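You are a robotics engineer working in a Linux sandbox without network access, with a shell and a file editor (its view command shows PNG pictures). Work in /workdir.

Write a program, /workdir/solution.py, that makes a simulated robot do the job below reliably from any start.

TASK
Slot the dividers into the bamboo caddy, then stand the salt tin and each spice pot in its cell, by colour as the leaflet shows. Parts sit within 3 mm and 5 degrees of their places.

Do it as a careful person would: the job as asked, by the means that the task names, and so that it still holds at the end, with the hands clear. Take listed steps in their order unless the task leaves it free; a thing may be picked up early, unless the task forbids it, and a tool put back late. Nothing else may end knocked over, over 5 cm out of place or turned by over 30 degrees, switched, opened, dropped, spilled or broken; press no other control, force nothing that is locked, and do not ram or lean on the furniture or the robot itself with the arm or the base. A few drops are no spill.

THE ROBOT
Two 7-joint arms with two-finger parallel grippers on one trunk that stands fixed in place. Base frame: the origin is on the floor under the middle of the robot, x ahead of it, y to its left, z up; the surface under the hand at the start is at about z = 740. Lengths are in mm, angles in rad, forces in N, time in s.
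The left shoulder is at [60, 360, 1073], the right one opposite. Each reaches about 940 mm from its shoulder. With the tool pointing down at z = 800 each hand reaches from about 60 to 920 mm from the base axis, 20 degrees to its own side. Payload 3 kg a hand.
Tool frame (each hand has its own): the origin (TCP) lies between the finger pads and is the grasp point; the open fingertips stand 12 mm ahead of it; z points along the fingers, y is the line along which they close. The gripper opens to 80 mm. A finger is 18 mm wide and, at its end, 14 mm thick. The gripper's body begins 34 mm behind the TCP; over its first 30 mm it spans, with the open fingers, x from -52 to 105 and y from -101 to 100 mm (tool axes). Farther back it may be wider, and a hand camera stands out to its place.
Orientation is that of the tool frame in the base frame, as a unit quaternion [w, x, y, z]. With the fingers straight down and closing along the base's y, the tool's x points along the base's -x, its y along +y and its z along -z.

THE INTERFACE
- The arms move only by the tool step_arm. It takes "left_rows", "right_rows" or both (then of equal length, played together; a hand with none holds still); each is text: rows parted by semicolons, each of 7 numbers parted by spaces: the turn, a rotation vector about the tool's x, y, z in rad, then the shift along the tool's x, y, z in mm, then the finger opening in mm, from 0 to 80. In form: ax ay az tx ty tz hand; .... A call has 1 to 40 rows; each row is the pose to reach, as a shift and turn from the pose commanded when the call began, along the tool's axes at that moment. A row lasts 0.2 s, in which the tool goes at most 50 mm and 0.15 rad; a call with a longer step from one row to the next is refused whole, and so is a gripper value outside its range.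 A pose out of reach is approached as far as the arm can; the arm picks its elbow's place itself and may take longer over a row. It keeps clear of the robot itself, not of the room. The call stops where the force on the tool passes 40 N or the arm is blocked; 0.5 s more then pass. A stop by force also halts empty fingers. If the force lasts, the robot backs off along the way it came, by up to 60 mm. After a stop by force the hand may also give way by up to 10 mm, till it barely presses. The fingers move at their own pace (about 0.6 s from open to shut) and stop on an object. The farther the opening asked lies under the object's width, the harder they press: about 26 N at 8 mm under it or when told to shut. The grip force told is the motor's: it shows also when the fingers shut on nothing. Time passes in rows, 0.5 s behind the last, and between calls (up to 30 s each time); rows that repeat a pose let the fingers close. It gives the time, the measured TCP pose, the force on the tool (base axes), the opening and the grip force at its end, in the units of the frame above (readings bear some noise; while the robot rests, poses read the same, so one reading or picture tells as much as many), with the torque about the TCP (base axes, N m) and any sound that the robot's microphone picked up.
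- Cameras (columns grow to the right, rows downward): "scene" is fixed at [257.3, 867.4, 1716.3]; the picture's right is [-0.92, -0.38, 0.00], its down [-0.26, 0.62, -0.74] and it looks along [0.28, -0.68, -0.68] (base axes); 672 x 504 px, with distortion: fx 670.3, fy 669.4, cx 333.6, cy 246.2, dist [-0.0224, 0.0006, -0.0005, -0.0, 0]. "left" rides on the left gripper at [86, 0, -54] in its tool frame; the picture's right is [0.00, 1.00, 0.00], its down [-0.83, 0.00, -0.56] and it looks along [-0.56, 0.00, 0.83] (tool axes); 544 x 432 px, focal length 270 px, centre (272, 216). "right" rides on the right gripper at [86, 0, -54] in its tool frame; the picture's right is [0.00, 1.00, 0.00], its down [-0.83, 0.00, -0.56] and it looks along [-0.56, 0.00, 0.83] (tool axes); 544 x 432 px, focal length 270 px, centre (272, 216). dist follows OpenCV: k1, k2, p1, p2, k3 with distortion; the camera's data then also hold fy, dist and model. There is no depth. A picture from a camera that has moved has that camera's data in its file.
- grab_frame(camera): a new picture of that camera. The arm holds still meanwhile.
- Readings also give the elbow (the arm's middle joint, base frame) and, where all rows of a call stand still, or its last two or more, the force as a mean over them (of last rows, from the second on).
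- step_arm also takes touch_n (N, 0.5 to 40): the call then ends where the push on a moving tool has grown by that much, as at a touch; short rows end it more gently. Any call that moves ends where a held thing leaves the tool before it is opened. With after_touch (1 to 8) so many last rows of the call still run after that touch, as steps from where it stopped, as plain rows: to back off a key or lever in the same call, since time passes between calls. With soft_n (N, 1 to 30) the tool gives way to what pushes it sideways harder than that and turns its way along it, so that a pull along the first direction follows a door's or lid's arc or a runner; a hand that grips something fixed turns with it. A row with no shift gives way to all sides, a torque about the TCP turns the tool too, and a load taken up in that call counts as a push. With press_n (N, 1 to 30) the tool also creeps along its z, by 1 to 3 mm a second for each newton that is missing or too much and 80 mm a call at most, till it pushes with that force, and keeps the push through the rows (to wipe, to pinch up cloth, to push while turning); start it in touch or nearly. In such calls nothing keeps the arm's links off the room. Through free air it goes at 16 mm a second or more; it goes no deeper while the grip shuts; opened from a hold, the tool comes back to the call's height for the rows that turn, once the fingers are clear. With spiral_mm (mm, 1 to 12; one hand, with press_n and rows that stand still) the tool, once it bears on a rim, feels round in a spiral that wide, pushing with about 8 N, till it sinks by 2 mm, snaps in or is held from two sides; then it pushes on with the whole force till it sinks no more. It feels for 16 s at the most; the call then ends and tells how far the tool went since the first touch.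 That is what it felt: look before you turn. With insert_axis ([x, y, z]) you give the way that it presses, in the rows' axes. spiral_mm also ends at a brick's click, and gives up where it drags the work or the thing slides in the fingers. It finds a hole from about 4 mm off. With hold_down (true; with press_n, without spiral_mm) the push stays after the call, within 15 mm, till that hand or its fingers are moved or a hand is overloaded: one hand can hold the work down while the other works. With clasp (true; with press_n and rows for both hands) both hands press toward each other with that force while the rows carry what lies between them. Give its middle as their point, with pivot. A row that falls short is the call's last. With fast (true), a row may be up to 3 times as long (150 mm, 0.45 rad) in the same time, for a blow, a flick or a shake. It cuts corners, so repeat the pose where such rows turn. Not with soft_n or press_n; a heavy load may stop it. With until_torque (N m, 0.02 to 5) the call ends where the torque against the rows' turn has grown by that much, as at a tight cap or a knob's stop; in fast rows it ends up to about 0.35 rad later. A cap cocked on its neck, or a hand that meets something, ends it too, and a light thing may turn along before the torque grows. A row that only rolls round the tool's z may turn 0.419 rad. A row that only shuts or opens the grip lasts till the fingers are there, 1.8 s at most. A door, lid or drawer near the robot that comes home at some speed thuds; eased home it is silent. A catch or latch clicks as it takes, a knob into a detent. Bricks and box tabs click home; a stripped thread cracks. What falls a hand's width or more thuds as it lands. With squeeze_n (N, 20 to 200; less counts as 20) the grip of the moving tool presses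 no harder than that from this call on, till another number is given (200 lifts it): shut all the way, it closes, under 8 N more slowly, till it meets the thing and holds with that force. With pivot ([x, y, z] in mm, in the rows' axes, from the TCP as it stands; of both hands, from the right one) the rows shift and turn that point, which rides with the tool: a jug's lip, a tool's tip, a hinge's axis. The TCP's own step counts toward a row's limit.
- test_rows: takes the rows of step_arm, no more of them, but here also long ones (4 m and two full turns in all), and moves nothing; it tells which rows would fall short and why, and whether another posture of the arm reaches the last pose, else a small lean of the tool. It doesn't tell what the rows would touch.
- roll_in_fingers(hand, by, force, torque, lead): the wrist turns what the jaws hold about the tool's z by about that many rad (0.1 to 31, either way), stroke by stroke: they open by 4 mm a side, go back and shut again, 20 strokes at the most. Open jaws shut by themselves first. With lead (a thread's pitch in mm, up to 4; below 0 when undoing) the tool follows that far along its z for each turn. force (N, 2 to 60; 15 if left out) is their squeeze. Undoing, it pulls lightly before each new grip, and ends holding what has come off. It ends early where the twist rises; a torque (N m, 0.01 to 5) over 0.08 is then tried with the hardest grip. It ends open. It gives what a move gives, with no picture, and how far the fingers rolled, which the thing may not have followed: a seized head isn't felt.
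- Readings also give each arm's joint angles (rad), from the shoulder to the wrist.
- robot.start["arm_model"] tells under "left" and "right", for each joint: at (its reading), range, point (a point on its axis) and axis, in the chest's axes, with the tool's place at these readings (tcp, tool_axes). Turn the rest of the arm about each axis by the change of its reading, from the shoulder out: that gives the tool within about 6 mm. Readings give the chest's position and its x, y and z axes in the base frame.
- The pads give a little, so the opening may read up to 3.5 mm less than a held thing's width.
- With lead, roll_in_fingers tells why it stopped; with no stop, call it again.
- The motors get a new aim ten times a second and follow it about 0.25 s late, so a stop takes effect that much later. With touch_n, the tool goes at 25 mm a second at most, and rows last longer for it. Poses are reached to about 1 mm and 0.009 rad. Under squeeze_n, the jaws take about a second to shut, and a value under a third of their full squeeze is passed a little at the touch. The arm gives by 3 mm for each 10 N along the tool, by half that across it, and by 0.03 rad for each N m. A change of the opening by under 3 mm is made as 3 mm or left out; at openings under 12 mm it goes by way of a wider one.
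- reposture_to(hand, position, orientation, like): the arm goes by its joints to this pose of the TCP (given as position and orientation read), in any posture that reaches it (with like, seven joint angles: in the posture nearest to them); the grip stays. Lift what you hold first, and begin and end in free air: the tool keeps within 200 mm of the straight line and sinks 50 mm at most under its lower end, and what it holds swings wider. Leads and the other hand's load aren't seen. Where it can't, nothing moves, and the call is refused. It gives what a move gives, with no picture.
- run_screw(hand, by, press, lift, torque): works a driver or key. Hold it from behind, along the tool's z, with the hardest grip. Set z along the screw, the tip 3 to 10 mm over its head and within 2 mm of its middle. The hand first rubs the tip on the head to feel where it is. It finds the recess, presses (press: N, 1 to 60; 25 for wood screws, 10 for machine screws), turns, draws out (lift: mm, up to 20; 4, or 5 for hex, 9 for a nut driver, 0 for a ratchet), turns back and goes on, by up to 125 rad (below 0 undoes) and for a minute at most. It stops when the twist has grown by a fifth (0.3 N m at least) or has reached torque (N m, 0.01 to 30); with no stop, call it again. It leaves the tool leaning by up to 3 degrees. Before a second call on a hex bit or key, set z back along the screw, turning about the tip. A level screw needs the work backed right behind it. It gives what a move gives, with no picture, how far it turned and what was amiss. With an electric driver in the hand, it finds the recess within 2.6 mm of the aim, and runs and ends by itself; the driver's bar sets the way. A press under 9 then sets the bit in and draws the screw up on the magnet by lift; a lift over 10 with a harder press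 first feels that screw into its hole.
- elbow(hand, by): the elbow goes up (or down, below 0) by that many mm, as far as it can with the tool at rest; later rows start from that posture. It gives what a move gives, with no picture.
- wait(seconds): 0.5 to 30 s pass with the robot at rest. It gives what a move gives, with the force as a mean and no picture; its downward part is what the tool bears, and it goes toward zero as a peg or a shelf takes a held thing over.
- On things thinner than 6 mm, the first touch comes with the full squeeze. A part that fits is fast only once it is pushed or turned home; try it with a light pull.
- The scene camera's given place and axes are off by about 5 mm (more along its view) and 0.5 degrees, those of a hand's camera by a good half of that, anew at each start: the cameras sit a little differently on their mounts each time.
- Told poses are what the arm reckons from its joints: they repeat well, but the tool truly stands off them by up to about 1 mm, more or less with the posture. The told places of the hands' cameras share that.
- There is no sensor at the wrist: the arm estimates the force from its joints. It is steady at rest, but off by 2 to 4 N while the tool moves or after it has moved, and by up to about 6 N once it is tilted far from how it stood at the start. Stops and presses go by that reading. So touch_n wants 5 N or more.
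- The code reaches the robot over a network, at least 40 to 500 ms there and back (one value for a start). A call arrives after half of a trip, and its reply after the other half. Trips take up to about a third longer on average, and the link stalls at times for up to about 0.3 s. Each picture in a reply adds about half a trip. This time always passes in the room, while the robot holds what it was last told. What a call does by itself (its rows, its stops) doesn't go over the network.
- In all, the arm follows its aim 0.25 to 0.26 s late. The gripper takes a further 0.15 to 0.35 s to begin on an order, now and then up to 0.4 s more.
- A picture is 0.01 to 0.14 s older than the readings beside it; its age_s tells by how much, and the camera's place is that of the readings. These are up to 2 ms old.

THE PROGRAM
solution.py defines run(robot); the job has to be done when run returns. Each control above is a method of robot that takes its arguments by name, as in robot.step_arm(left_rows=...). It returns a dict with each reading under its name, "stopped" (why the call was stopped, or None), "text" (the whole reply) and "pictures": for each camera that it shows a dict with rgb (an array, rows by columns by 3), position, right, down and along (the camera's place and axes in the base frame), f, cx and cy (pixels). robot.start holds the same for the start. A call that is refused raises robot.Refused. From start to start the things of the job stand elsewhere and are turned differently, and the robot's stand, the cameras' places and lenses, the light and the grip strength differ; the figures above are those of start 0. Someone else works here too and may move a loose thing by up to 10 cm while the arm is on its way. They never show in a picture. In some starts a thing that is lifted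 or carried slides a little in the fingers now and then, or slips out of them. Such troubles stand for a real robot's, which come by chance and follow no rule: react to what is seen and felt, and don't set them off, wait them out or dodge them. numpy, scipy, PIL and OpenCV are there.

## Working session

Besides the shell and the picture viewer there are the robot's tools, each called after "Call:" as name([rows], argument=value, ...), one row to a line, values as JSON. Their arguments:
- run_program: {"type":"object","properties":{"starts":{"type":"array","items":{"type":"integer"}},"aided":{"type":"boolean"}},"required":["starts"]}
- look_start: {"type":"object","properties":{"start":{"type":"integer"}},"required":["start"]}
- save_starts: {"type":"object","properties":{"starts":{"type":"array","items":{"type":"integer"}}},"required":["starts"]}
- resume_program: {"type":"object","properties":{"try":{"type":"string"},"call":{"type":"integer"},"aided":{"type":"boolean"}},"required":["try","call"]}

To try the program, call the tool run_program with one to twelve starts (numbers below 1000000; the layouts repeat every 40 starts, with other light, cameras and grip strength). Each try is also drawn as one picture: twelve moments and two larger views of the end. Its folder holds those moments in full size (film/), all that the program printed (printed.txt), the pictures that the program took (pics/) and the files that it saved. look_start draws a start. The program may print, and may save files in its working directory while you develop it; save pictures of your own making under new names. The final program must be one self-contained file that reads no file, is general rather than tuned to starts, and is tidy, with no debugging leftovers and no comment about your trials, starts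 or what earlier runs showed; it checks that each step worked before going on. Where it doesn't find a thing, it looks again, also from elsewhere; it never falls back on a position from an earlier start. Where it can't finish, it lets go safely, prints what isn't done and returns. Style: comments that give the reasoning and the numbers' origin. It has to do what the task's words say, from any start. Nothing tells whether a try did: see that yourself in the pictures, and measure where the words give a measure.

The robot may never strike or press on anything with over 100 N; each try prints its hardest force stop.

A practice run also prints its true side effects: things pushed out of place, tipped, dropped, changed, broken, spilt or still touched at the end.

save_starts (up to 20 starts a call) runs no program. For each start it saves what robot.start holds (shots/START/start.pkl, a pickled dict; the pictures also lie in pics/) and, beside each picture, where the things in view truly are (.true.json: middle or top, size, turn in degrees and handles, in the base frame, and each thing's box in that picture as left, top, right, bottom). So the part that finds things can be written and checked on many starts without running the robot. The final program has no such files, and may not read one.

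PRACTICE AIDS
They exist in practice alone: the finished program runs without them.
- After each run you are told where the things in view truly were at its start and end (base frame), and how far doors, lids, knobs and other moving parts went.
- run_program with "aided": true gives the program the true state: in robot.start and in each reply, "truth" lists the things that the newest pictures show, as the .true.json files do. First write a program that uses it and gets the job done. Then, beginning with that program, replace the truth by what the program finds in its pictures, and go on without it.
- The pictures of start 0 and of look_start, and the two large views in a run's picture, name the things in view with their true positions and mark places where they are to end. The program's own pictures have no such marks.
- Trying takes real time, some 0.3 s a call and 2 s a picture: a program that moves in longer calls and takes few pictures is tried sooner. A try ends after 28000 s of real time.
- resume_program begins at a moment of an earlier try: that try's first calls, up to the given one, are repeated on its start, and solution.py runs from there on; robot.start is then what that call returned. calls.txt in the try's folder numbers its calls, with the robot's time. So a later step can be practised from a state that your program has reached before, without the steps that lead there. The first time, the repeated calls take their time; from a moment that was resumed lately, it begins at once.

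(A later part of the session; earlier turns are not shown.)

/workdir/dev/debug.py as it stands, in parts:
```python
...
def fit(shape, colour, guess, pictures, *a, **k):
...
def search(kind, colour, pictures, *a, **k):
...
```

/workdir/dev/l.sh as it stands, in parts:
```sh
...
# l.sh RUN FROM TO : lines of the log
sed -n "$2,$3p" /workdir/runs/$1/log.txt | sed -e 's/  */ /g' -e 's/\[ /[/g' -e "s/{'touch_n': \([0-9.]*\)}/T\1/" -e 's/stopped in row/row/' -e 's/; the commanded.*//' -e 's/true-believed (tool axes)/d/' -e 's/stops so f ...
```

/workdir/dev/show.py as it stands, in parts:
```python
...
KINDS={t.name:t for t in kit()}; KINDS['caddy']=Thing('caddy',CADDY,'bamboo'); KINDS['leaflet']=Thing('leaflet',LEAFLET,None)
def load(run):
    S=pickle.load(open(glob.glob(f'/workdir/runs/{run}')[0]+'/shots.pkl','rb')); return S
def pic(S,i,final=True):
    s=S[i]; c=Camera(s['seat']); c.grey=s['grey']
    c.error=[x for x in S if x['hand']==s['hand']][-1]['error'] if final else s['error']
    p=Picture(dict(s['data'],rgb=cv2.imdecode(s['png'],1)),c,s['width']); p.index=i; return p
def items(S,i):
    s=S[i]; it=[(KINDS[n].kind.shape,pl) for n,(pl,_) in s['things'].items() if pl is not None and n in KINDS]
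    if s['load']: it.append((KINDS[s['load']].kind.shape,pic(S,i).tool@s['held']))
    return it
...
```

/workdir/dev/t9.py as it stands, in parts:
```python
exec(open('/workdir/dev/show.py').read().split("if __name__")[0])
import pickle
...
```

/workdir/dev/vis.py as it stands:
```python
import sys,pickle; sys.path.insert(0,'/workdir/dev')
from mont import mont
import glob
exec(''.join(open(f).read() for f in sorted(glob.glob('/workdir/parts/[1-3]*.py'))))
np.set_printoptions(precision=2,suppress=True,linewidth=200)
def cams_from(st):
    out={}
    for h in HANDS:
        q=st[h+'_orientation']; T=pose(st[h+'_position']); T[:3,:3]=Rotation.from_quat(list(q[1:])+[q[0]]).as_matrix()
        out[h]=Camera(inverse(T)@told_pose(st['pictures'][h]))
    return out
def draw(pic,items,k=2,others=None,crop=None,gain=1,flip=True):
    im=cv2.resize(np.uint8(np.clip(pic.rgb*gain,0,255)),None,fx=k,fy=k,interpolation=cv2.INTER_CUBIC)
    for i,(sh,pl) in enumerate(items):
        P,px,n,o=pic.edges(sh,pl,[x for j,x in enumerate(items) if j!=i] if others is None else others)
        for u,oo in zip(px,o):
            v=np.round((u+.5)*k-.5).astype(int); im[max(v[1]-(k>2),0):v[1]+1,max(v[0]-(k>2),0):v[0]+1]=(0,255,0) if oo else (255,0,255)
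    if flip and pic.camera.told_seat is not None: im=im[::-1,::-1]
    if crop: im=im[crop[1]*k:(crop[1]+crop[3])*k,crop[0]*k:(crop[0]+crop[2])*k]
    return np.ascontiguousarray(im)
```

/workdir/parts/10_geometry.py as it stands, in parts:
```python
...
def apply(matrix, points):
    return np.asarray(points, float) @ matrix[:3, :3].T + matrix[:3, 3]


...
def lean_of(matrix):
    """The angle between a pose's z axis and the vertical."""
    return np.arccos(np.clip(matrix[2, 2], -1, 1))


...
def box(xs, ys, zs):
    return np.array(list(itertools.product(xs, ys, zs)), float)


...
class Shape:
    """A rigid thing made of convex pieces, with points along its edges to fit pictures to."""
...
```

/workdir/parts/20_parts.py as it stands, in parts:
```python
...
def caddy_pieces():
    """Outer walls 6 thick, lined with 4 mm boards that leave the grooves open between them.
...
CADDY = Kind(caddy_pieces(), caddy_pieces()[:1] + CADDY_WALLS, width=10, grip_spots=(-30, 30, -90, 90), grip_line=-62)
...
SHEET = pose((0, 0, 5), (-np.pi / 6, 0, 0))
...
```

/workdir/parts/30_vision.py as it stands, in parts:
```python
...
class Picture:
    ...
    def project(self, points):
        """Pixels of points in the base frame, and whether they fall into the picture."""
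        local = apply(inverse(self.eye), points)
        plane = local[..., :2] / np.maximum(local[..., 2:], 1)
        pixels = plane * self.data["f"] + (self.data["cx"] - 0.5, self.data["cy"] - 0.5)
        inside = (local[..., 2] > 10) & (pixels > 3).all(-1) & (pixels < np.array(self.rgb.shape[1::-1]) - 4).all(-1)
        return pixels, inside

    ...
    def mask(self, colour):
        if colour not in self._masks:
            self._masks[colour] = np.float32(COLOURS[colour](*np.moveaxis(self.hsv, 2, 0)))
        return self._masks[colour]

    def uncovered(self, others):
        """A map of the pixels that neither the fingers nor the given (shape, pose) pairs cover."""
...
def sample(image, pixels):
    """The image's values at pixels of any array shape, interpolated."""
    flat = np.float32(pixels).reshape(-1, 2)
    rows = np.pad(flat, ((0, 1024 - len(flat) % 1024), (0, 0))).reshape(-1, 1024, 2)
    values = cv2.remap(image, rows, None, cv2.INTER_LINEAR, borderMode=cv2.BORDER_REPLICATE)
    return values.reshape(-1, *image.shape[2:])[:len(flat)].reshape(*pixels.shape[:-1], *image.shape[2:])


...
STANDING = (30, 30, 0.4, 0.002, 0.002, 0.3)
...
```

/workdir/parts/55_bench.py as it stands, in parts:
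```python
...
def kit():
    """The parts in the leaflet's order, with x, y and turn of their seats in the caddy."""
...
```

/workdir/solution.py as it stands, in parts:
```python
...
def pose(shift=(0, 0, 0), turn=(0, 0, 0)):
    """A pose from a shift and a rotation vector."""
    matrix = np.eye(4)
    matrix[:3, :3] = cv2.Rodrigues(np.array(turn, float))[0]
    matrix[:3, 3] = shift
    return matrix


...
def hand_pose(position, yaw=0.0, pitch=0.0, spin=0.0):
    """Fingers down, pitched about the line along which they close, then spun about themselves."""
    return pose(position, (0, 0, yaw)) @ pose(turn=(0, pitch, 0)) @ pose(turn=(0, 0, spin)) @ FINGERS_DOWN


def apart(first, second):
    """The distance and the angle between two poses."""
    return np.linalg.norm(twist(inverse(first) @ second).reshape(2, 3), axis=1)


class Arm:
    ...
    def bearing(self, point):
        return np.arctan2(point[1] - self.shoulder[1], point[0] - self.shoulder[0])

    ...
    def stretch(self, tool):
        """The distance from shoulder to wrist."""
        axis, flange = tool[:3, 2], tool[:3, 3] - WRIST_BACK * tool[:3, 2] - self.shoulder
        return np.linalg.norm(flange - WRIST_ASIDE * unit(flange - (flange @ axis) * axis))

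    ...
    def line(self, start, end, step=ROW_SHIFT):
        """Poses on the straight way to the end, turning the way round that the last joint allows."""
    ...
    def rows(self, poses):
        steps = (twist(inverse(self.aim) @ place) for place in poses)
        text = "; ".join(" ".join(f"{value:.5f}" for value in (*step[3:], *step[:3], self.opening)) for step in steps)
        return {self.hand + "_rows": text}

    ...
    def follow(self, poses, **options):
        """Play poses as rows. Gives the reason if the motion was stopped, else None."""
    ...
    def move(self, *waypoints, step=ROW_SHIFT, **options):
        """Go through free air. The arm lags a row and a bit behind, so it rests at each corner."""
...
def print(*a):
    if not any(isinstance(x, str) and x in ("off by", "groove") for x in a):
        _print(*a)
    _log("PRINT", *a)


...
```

```bash
cd /workdir && cat build.sh; cat dev/t5.py; cat > dev/e4.py <<'EOF'

def run(robot):
    arm = Arm(robot, "right")
    b = arm.bearing((949, -176))
    for deg in (30, 40, 50, 60):
        out = []
        for r in range(880, 925, 4):
            p = arm.shoulder * (1, 1, 0) + (r * np.cos(b), r * np.sin(b), 822)
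            t = hand_pose(p, b, -np.radians(deg))
            txt = robot.test_rows(**arm.rows(arm.line(arm.aim, t, 40)))["text"]
            out.append((r, round(arm.stretch(t)), "every row" in txt))
            if "every row" not in txt:
                out.append(txt[:200]); break
        print(deg, out[-3:])
    t = hand_pose(arm.shoulder * (1, 1, 0) + (850 * np.cos(b), 850 * np.sin(b), 950), b, -np.radians(50))
    arm.move(t)
    for r in (880, 890, 895, 900, 905, 910, 915):
        t = hand_pose(arm.shoulder * (1, 1, 0) + (r * np.cos(b), r * np.sin(b), 900), b, -np.radians(50))
        t = pose(arm.shoulder) @ pose(turn=(0, 0, 0)) @ pose(-arm.shoulder) @ t
        arm.follow(arm.line(arm.aim, t, 10) + [t])
        print(r, round(arm.stretch(t), 1), apart(arm.tool, t).round(3), arm.tool[:3, 3].round(1))
    arm.move(hand_pose((500, -300, 1050)))
EOF
cat parts/*.py dev/e4.py > solution.py
```

```text
#!/bin/bash
# build.sh [final]
cd /workdir
python - "$@" <<'PY'
import glob,sys
s='\n\n\n'.join(open(f).read().strip('\n') for f in sorted(glob.glob('parts/*.py')))+'\n'
if 'final' not in sys.argv: s+=open('dev/debug.py').read()
compile(s,'solution.py','exec'); open('solution.py','w').write(s); print(len(s.splitlines()),'lines')
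PY
exec(open('/workdir/dev/vis.py').read().replace('[1-3]*','[1-5]*'))
import json,time
leaf=pickle.load(open('dev/leaf.pkl','rb'))
class R: pass
SE={'long divider':(LONG,(0,0,0)),'cross divider':(CROSS,(-60,0,90)),'cross divider2':(CROSS,(60,0,90)),'short divider':(SHORT,(0,-28.75,90)),'sea salt tin':(TIN,(0,30,0)),'pepper pot':(POT,(-90,30,0)),'juniper pot':(POT,(90,30,0)),'paprika pot':(POT,(-90,-30,0)),'turmeric pot':(POT,(-30,-30,0)),'oregano pot':(POT,(30,-30,0)),'cumin pot':(POT,(90,-30,0))}
def truth(s):
    tr={}
    for c in ['scene','left','right']:
        for t in json.load(open(f'shots/{s}/pics/000_{c}.true.json'))['things']:
            P=pose((*t['centre'][:2],t['foot_top_z'][0]),(0,0,np.radians(t['yaw']))); n=t['name']
            if n=='cross divider' and n in tr and np.abs(tr[n]-P).max()>1: n+='2'
            tr[n]=P
    return tr
if __name__=='__main__':
  for s in map(int,sys.argv[1:]) if sys.argv[1:] else range(40):
    r=R(); r.start=pickle.load(open(f'shots/{s}/start.pkl','rb')); arms=[Arm(r,h) for h in HANDS]; tr=truth(s); out=[]; t0=time.time()
    cad=tr['bamboo caddy']
    for n,(k,(x,y,a)) in SE.items():
        if n not in tr: out.append(n[:4]+' ?'); continue
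        obs=[(CADDY.hull,cad),(LEAFLET.hull,leaf[s])]+[(SE[m][0].hull,tr[m]) for m in SE if m!=n and m in tr]
        goal=cad@pose((x,y,6),(0,0,np.radians(a)))
        arm,tool=plan_carry(arms,k,tr[n],goal,obs+[(TABLE,np.eye(4))]) or (None,None); c=0
        if arm is None: out.append(n[:4]+' XXXX')
        else:
            g=inverse(tr[n])@tool; put,_=best_tool(arm,k,goal,g,k.width+RELEASE,obs)
            out.append(f"{n[:2]} {arm.hand[0]}{180-np.degrees(lean_of(tool)):.0f}")
            if k in DIVIDERS:
                w=arms[arm is arms[0]]; hands=[(hand_shape(6),shifted(put,(0,0,z))) for z in (40,0,116)]
                post=watch_post(w,k.shape,shifted(goal,(0,0,40)),hands,60,[obs[1]],obs)
                if post is None: out.append('NOPOST')
                else:
                    d=goal[:3,3]-apply(post,w.camera.told_seat[:3,3]); out.append(f"({np.hypot(*d[:2]):.0f},{746-d[2]:.0f},{np.degrees(np.arctan2(d[1],d[0])-yaw_of(goal))%180:.0f})")
        tr[n]=goal
    print(s,f'{time.time()-t0:.1f}s',' '.join(out),flush=True)
```

Call:
run_program(starts=[38], aided=true)

```text
start 38: the program ran to its end; ended at 19 s after 41 calls; force stops 0; side effects: none; picture: runs/014_start38/film.png
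truly, at the start (base frame, mm): bamboo caddy middle [783.0, 151.0, 763.0], turned -89.0 degrees; long divider middle [688.0, 461.0, 768.0], turned -24.0 degrees; cross divider middle [624.0, 441.0, 768.0], turned -24.0 degrees; cross divider middle [606.0, 400.0, 768.0], turned -24.0 degrees; short divider middle [737.0, 366.0, 768.0], turned -24.0 degrees; paprika pot middle [810.0, -206.0, 783.0], turned -43.0 degrees; turmeric pot middle [853.0, -60.0, 783.0], turned -169.0 degrees; oregano pot middle [949.0, -176.0, 783.0], turned 23.0 degrees; cumin pot middle [649.0, 143.0, 783.0], turned -2.0 degrees; pepper pot middle [742.0, -48.0, 783.0], turned -74.0 degrees; juniper pot middle [622.0, 62.0, 783.0], turned -78.0 degrees; sea salt tin middle [520.0, 156.0, 781.0], turned 170.0 degrees; pulp strainer middle [695.0, -280.0, 755.0], turned -90.0 degrees; drip dish middle [655.0, -425.0, 749.0], turned -90.0 degrees; divider holder middle [670.0, 420.0, 749.0], turned -114.0 degrees; spouted juice bowl middle [816.0, -371.0, 762.0], turned -102.0 degrees
truly, at the end (base frame, mm): bamboo caddy middle [783.0, 151.0, 763.0], turned -89.0 degrees; long divider middle [688.0, 461.0, 768.0], turned -24.0 degrees; cross divider middle [624.0, 441.0, 768.0], turned -24.0 degrees; cross divider middle [606.0, 400.0, 768.0], turned -24.0 degrees; short divider middle [737.0, 366.0, 768.0], turned -24.0 degrees; paprika pot middle [810.0, -206.0, 783.0], turned -43.0 degrees; turmeric pot middle [853.0, -60.0, 783.0], turned -169.0 degrees; oregano pot middle [949.0, -176.0, 783.0], turned 23.0 degrees; cumin pot middle [649.0, 143.0, 783.0], turned -2.0 degrees; pepper pot middle [742.0, -48.0, 783.0], turned -74.0 degrees; juniper pot middle [622.0, 62.0, 783.0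], turned -78.0 degrees; sea salt tin middle [520.0, 156.0, 781.0], turned 170.0 degrees; pulp strainer middle [695.0, -280.0, 755.0], turned -90.0 degrees; drip dish middle [655.0, -425.0, 749.0], turned -90.0 degrees; divider holder middle [670.0, 420.0, 749.0], turned -114.0 degrees; spouted juice bowl middle [816.0, -371.0, 762.0], turned -102.0 degrees
30 [(892, 722, True), (896, 726, False), 'right hand would fall short: row 11 (row 11: the arm is stretched; short by 8.0 mm and 0.017 rad; no clear posture reaches the last pose from here)']
40 [(904, 719, True), (908, 723, False), 'right hand would fall short: row 12 (row 12: the arm is stretched; short by 4.0 mm and 0.0 rad; no clear posture reaches the last pose from here)']
50 [(912, 721, True), (916, 725, False), 'right hand would fall short: row 12 (row 12: the arm is stretched; short by 6.0 mm and 0.017 rad; no clear posture reaches the last pose from here)']
60 [(908, 720, True), (912, 724, False), 'right hand would fall short: row 12 (row 12: the arm is stretched; short by 5.0 mm and 0.017 rad; no clear posture reaches the last pose from here)']
880 673.5 [0.252 0.001] [ 921.7 -181.8  899.8]
890 683.4 [0.358 0.001] [ 931.3 -179.8  900.3]
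895 688.3 [0.322 0.001] [ 936.2 -178.4  900.2]
900 693.2 [0.852 0.001] [ 940.6 -177.6  900.6]
905 698.2 [0.901 0.001] [ 945.7 -176.2  900.7]
910 703.1 [0.564 0.002] [ 950.6 -175.6  900.4]
915 708.1 [1.148e+00 1.000e-03] [ 955.  -174.4  900.7]
```

```bash
cd /workdir && cat > dev/t10.py <<'EOF'
exec(open('/workdir/dev/show.py').read().split("if __name__")[0])
import re
for run in sorted(glob.glob('runs/'+sys.argv[1]+'*')):
    S=load(run[5:]); L=open(run+'/log.txt').read().split('\n')
    for i,l in enumerate(L):
        if re.search(r'n2 last\[-?0 -?0 -?0 -?0 -?0 -?0 0\].* w 3\d\.\d',l) and 'fit pot' in L[i-1]:
            k=int(re.search(r'pics\[(\d+)',L[i-1])[1]); p=pic(S,k); t=p.tool
            tip=apply(t,box((-9,9),(0,),(12,)))[:,2].min()
            nxt=[x for x in L[i:i+12] if 'held' in x]
            print(run[9:],S[k]['hand'][0],f'pitch {180-np.degrees(lean_of(t)):.0f} tip {tip-740:.1f}',l[l.index(' w '):][:45],nxt[0][nxt[0].index('axes)')+5:] if nxt and 'axes' in nxt[0] else '')
EOF
python dev/t10.py 013
```

```text
start0 l pitch 0 tip 68.1  w 37.4 F [-0.3, 0.6, 1.7]   [ 0.47  0.02 -1.17] tilt 1
start0 r pitch 0 tip 68.5  w 37.4 F [1.0, 2.1, -0.8]   [-0.14 -0.33 -1.8 ] tilt 0
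start0 r pitch 0 tip 67.4  w 37.4 F [-1.0, 2.5, -3.0] STOP stopped in r  [ 0.7  -0.23  9.16] tilt 0
start15 l pitch 20 tip 68.4  w 37.0 F [-0.1, -0.9, -0.7]   [ 1.79  0.14 -0.36] tilt 1
start15 r pitch 20 tip 67.6  w 37.0 F [0.2, 0.2, 2.2]   [-0.06 -0.34 -0.64] tilt 0
start15 l pitch 20 tip 67.8  w 37.0 F [-1.5, 1.0, 1.2]  
start32 l pitch 30 tip 68.1  w 37.1 F [-0.3, 0.8, 1.0]   [-0.69  0.15 -0.61] tilt 0
start32 r pitch 20 tip 68.4  w 37.1 F [0.7, 1.0, 0.0]   [ 1.07  0.07 -0.67] tilt 0
start32 r pitch 20 tip 68.4  w 37.1 F [0.4, 0.6, 2.1]   [ 0.55  0.23 -0.63] tilt 1
start32 r pitch 10 tip 67.8  w 37.1 F [0.6, 0.2, 1.1]   [ 0.94 -0.41 -0.91] tilt 1
start32 r pitch 10 tip 68.1  w 37.1 F [-0.6, -1.2, 0.6]   [0.29 0.28 0.15] tilt 0
start32 r pitch 0 tip 67.8  w 37.4 F [1.1, 2.3, 0.4]   [-0.07  0.32 -1.22] tilt 0
start38 l pitch 10 tip 68.4  w 37.1 F [0.4, 1.5, 0.7]   [ 0.2   0.78 -0.58] tilt 0
start38 r pitch 0 tip 67.8  w 37.4 F [-0.2, -0.8, 0.3]   [ 0.67 -0.36 -1.87] tilt 0
start38 l pitch 1 tip 66.5  w 37.4 F [-0.3, 0.8, -0.1]   [ 1.    0.12 -2.01] tilt 0
start38 r pitch 30 tip 68.9  w 37.2 F [0.2, 0.0, -1.0]   [ 0.02  0.59 -0.81] tilt 0
```

```bash
cd /workdir && cat > dev/t11.py <<'EOF'
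exec(open('/workdir/dev/show.py').read().split("if __name__")[0])
import time
np.set_printoptions(precision=1,suppress=True)
@functools.cache
def caddy_with(count):
    return Shape(caddy_pieces() + [apply(part.seat, piece) for part in kit()[:count] for piece in part.kind.shape.pieces])
t0=time.time(); caddy_with(4); print(time.time()-t0)
for run in sys.argv[1:]:
    S=load(run)
    for i,s in enumerate(S):
        if not(s['load'] and s['things']['short divider'][1]): continue
        if 'tin' not in s['load'] and i%3: continue
        p=pic(S,i); p.blockers.append((KINDS[s['load']].kind.shape,p.tool@s['held']))
        tr=[t for t in s['truth'] if 'caddy' in t['name']]
        if not tr: continue
        tr=tr[0]; out=[]
        for n in (0,4):
            oth=[(KINDS[k].kind.shape,pl) for k,(pl,st) in s['things'].items() if pl is not None and k!='caddy' and not(n and 'divider' in k)]
            for sp in ((STANDING,) if not n else (STANDING,(4,4,.4,.002,.002,.03))):
                t0=time.time(); r=fit(caddy_with(n),'wood',s['things']['caddy'][0],[p],oth,sp,None,4)
                out.append(f"S{r.support:.2f} n{r.count} {(apply(r.place,CADDY.shape.centre)-tr['centre'])@r.place[:3,:3]}")
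        print(run[4:],i,s['load'][:5],' | '.join(out),f'{time.time()-t0:.1f}s')
EOF
python dev/t11.py 013_start15 013_start32 013_start38
```

```text
0.0760648250579834
start15 57 salt  S1.00 n80 [ 1.3 -0.9  0. ] | S0.93 n184 [ 1.8 -0.9  0.1] | S0.93 n184 [ 1.8 -0.9  0.1] 0.1s
start15 58 salt  S1.00 n76 [-0.2 -0.4  0.3] | S0.96 n215 [ 1.8 -0.4  0.4] | S0.96 n215 [ 1.8 -0.4  0.4] 0.1s
start15 59 salt  S0.99 n75 [-4.6 -0.5  0.3] | S0.68 n128 [-4.4 -0.5  0.3] | S0.68 n128 [-4.4 -0.5  0.3] 0.1s
start15 60 salt  S0.99 n76 [-4.6 -0.5  0.3] | S0.67 n124 [-4.2 -0.6  0.3] | S0.67 n124 [-4.2 -0.6  0.3] 0.1s
start15 61 salt  S0.99 n73 [-3.9 -0.1  0.7] | S0.62 n137 [-4.4 -0.1  0.7] | S0.62 n137 [-4.4 -0.1  0.7] 0.1s
start15 62 salt  S0.99 n78 [-3.9 -0.5  0.5] | S0.68 n129 [-4.5 -0.5  0.6] | S0.68 n129 [-4.5 -0.5  0.6] 0.1s
start15 63 salt  S0.99 n77 [-3.9 -0.4  0.5] | S0.69 n130 [-4.5 -0.4  0.5] | S0.68 n129 [-4.5 -0.4  0.5] 0.1s
start15 64 salt  S1.00 n74 [ 1.7 -0.5  0.6] | S0.55 n123 [-0.5 -0.5  0.7] | S0.55 n123 [-0.5 -0.5  0.7] 0.1s
start15 69 black S0.98 n243 [ 1.4 -0.   0.2] | S0.97 n434 [ 1.4 -0.1  0.2] | S0.97 n434 [ 1.4 -0.1  0.2] 0.1s
start32 68 salt  S1.00 n53 [-0.6  0.4 -0. ] | S0.97 n111 [-0.6  0.4 -0.1] | S0.97 n111 [-0.6  0.4 -0.1] 0.1s
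start32 69 salt  S1.00 n62 [-0.6  0.4 -0.3] | S0.97 n149 [-0.7  0.4 -0.3] | S0.97 n149 [-0.7  0.4 -0.3] 0.1s
start32 78 blue  S1.00 n203 [-0.3  0.9  0.2] | S0.95 n534 [-0.3  0.9  0.1] | S0.95 n535 [-0.3  0.9  0.1] 0.1s
start32 84 red p S0.99 n147 [-0.2  1.2 -0. ] | S0.94 n299 [-0.   0.8  0.4] | S0.94 n299 [-0.   0.8  0.4] 0.1s
start32 93 green S1.00 n238 [0.9 1.  0.1] | S0.96 n412 [ 1.  1. -0.] | S0.96 n412 [ 1.  1. -0.] 0.1s
start32 99 orang S0.91 n289 [0.1 1.  0.3] | S0.92 n343 [0.1 1.  0.3] | S0.92 n343 [0.1 1.  0.3] 0.1s
start38 57 salt  S1.00 n90 [ 0.8 -0.4 -0.1] | S0.91 n239 [ 0.7 -0.3 -0.1] | S0.91 n239 [ 0.7 -0.3 -0.1] 0.1s
start38 58 salt  S1.00 n103 [ 0.8 -0.3 -0.1] | S0.90 n248 [ 0.8 -0.3 -0.1] | S0.90 n248 [ 0.8 -0.3 -0.1] 0.1s
start38 63 black S0.98 n253 [ 1.  -0.2 -0. ] | S0.95 n423 [ 1.  -0.2 -0.1] | S0.95 n423 [ 1.  -0.2 -0.1] 0.1s
start38 72 red p S1.00 n249 [ 0.6  0.5 -0.2] | S0.94 n488 [ 0.5  0.5 -0.4] | S0.94 n488 [ 0.5  0.5 -0.4] 0.1s
start38 75 red p S0.86 n298 [ 0.8 -0.3 -0.3] | S0.84 n494 [ 0.7 -0.3 -0.4] | S0.84 n494 [ 0.7 -0.3 -0.4] 0.1s
start38 81 yello S1.00 n77 [0.1 1.  0.1] | S0.90 n251 [0.  1.  0.1] | S0.90 n251 [0.  1.  0.1] 0.1s
```

```bash
cd /workdir && cat > dev/t12.py <<'EOF'
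exec(open('/workdir/dev/show.py').read().split("if __name__")[0])
import json
from scipy.optimize import linear_sum_assignment
np.set_printoptions(precision=2,suppress=True,linewidth=200)
job=('caddy','divider','pot','tin','leaflet')
near=[]
for s in range(40):
    for c in ['scene','left','right']:
        for t in json.load(open(f'shots/{s}/pics/000_{c}.true.json'))['things']:
            if ('holder' in t['name'] or not any(j in t['name'] for j in job)) and t['centre'][0]<800: near.append((abs(t['centre'][1]),s,t['name'],t['centre'][:2]))
print(sorted(set(map(lambda x:(x[0],x[1],x[2],tuple(x[3])),near)))[:8])
CELLS=[(-90,30),(90,30),(-90,-30),(-30,-30),(30,-30),(90,-30)]
COL=['black','blue','red','yellow','green','orange']
for run in sorted(glob.glob('runs/01[123]*')):
    S=load(run[5:]); th=S[11]['things']; leaf=th['leaflet'][0]
    tot=np.zeros((6,6)); w=np.zeros(6)
    for i in range(10):
        p=pic(S,i); oth=[(KINDS[k].kind.shape,pl) for k,(pl,st) in th.items() if pl is not None and k!='leaflet']
        free=p.uncovered(oth)
        for c,(x,y) in enumerate(CELLS):
            pts=apply(leaf@SHEET,box(101+.512*x+np.array([-4,0,4]),(0,),45+.512*y+np.array([-4,0,4])))
            px,seen=p.project(pts); seen=seen*sample(free,px)
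            w[c]+=seen.sum(); tot[c]+=[seen@sample(p.mask(k),px) for k in COL]
    M=tot/(w[:,None]+1); print(run[5:],w.round(),np.diag(M),(M-np.diag(np.diag(M))).max().round(2))
EOF
python dev/t12.py
```

```text
[(211.0, 11, 'divider holder', (753.0, 211.0)), (217.0, 24, 'divider holder', (660.0, 217.0)), (226.0, 34, 'divider holder', (568.0, 226.0)), (233.0, 13, 'divider holder', (594.0, 233.0)), (241.0, 6, 'divider holder', (682.0, 241.0)), (243.0, 4, 'divider holder', (663.0, 243.0)), (244.0, 5, 'divider holder', (719.0, 244.0)), (247.0, 36, 'divider holder', (694.0, 247.0))]
011_start1 [81. 63. 90. 81. 81. 65.] [0.99 0.98 0.99 0.99 0.99 0.98] 0.0
011_start2 [32. 54. 57. 63. 71. 63.] [0.97 0.98 0.98 0.98 0.99 0.98] 0.0
011_start3 [72. 63. 81. 72. 63. 63.] [0.99 0.98 0.99 0.99 0.98 0.98] 0.0
011_start32 [62. 66. 63. 56. 63. 72.] [0.95 0.99 0.97 0.95 0.98 0.99] 0.0
011_start5 [72. 54. 72. 70. 69. 54.] [0.99 0.98 0.99 0.99 0.99 0.98] 0.0
011_start8 [54. 27. 63. 46. 36. 29.] [0.98 0.96 0.98 0.98 0.97 0.97] 0.0
012_start3 [72. 63. 81. 72. 63. 63.] [0.99 0.98 0.99 0.99 0.98 0.98] 0.0
012_start32 [56. 65. 63. 54. 63. 72.] [0.98 0.98 0.98 0.95 0.98 0.99] 0.0
012_start5 [72. 54. 72. 70. 69. 54.] [0.99 0.98 0.99 0.99 0.99 0.98] 0.0
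012_start8 [54. 27. 65. 50. 38. 32.] [0.98 0.96 0.98 0.98 0.97 0.97] 0.0
013_start0 [72. 58. 72. 72. 72. 60.] [0.99 0.98 0.99 0.99 0.99 0.98] 0.0
013_start15 [61. 63. 58. 49. 54. 63.] [0.96 0.98 0.98 0.98 0.98 0.98] 0.0
013_start32 [56. 66. 63. 55. 63. 72.] [0.98 0.99 0.98 0.94 0.98 0.99] 0.0
013_start38 [63. 56. 63. 63. 54. 47.] [0.98 0.98 0.98 0.98 0.98 0.98] 0.0
```

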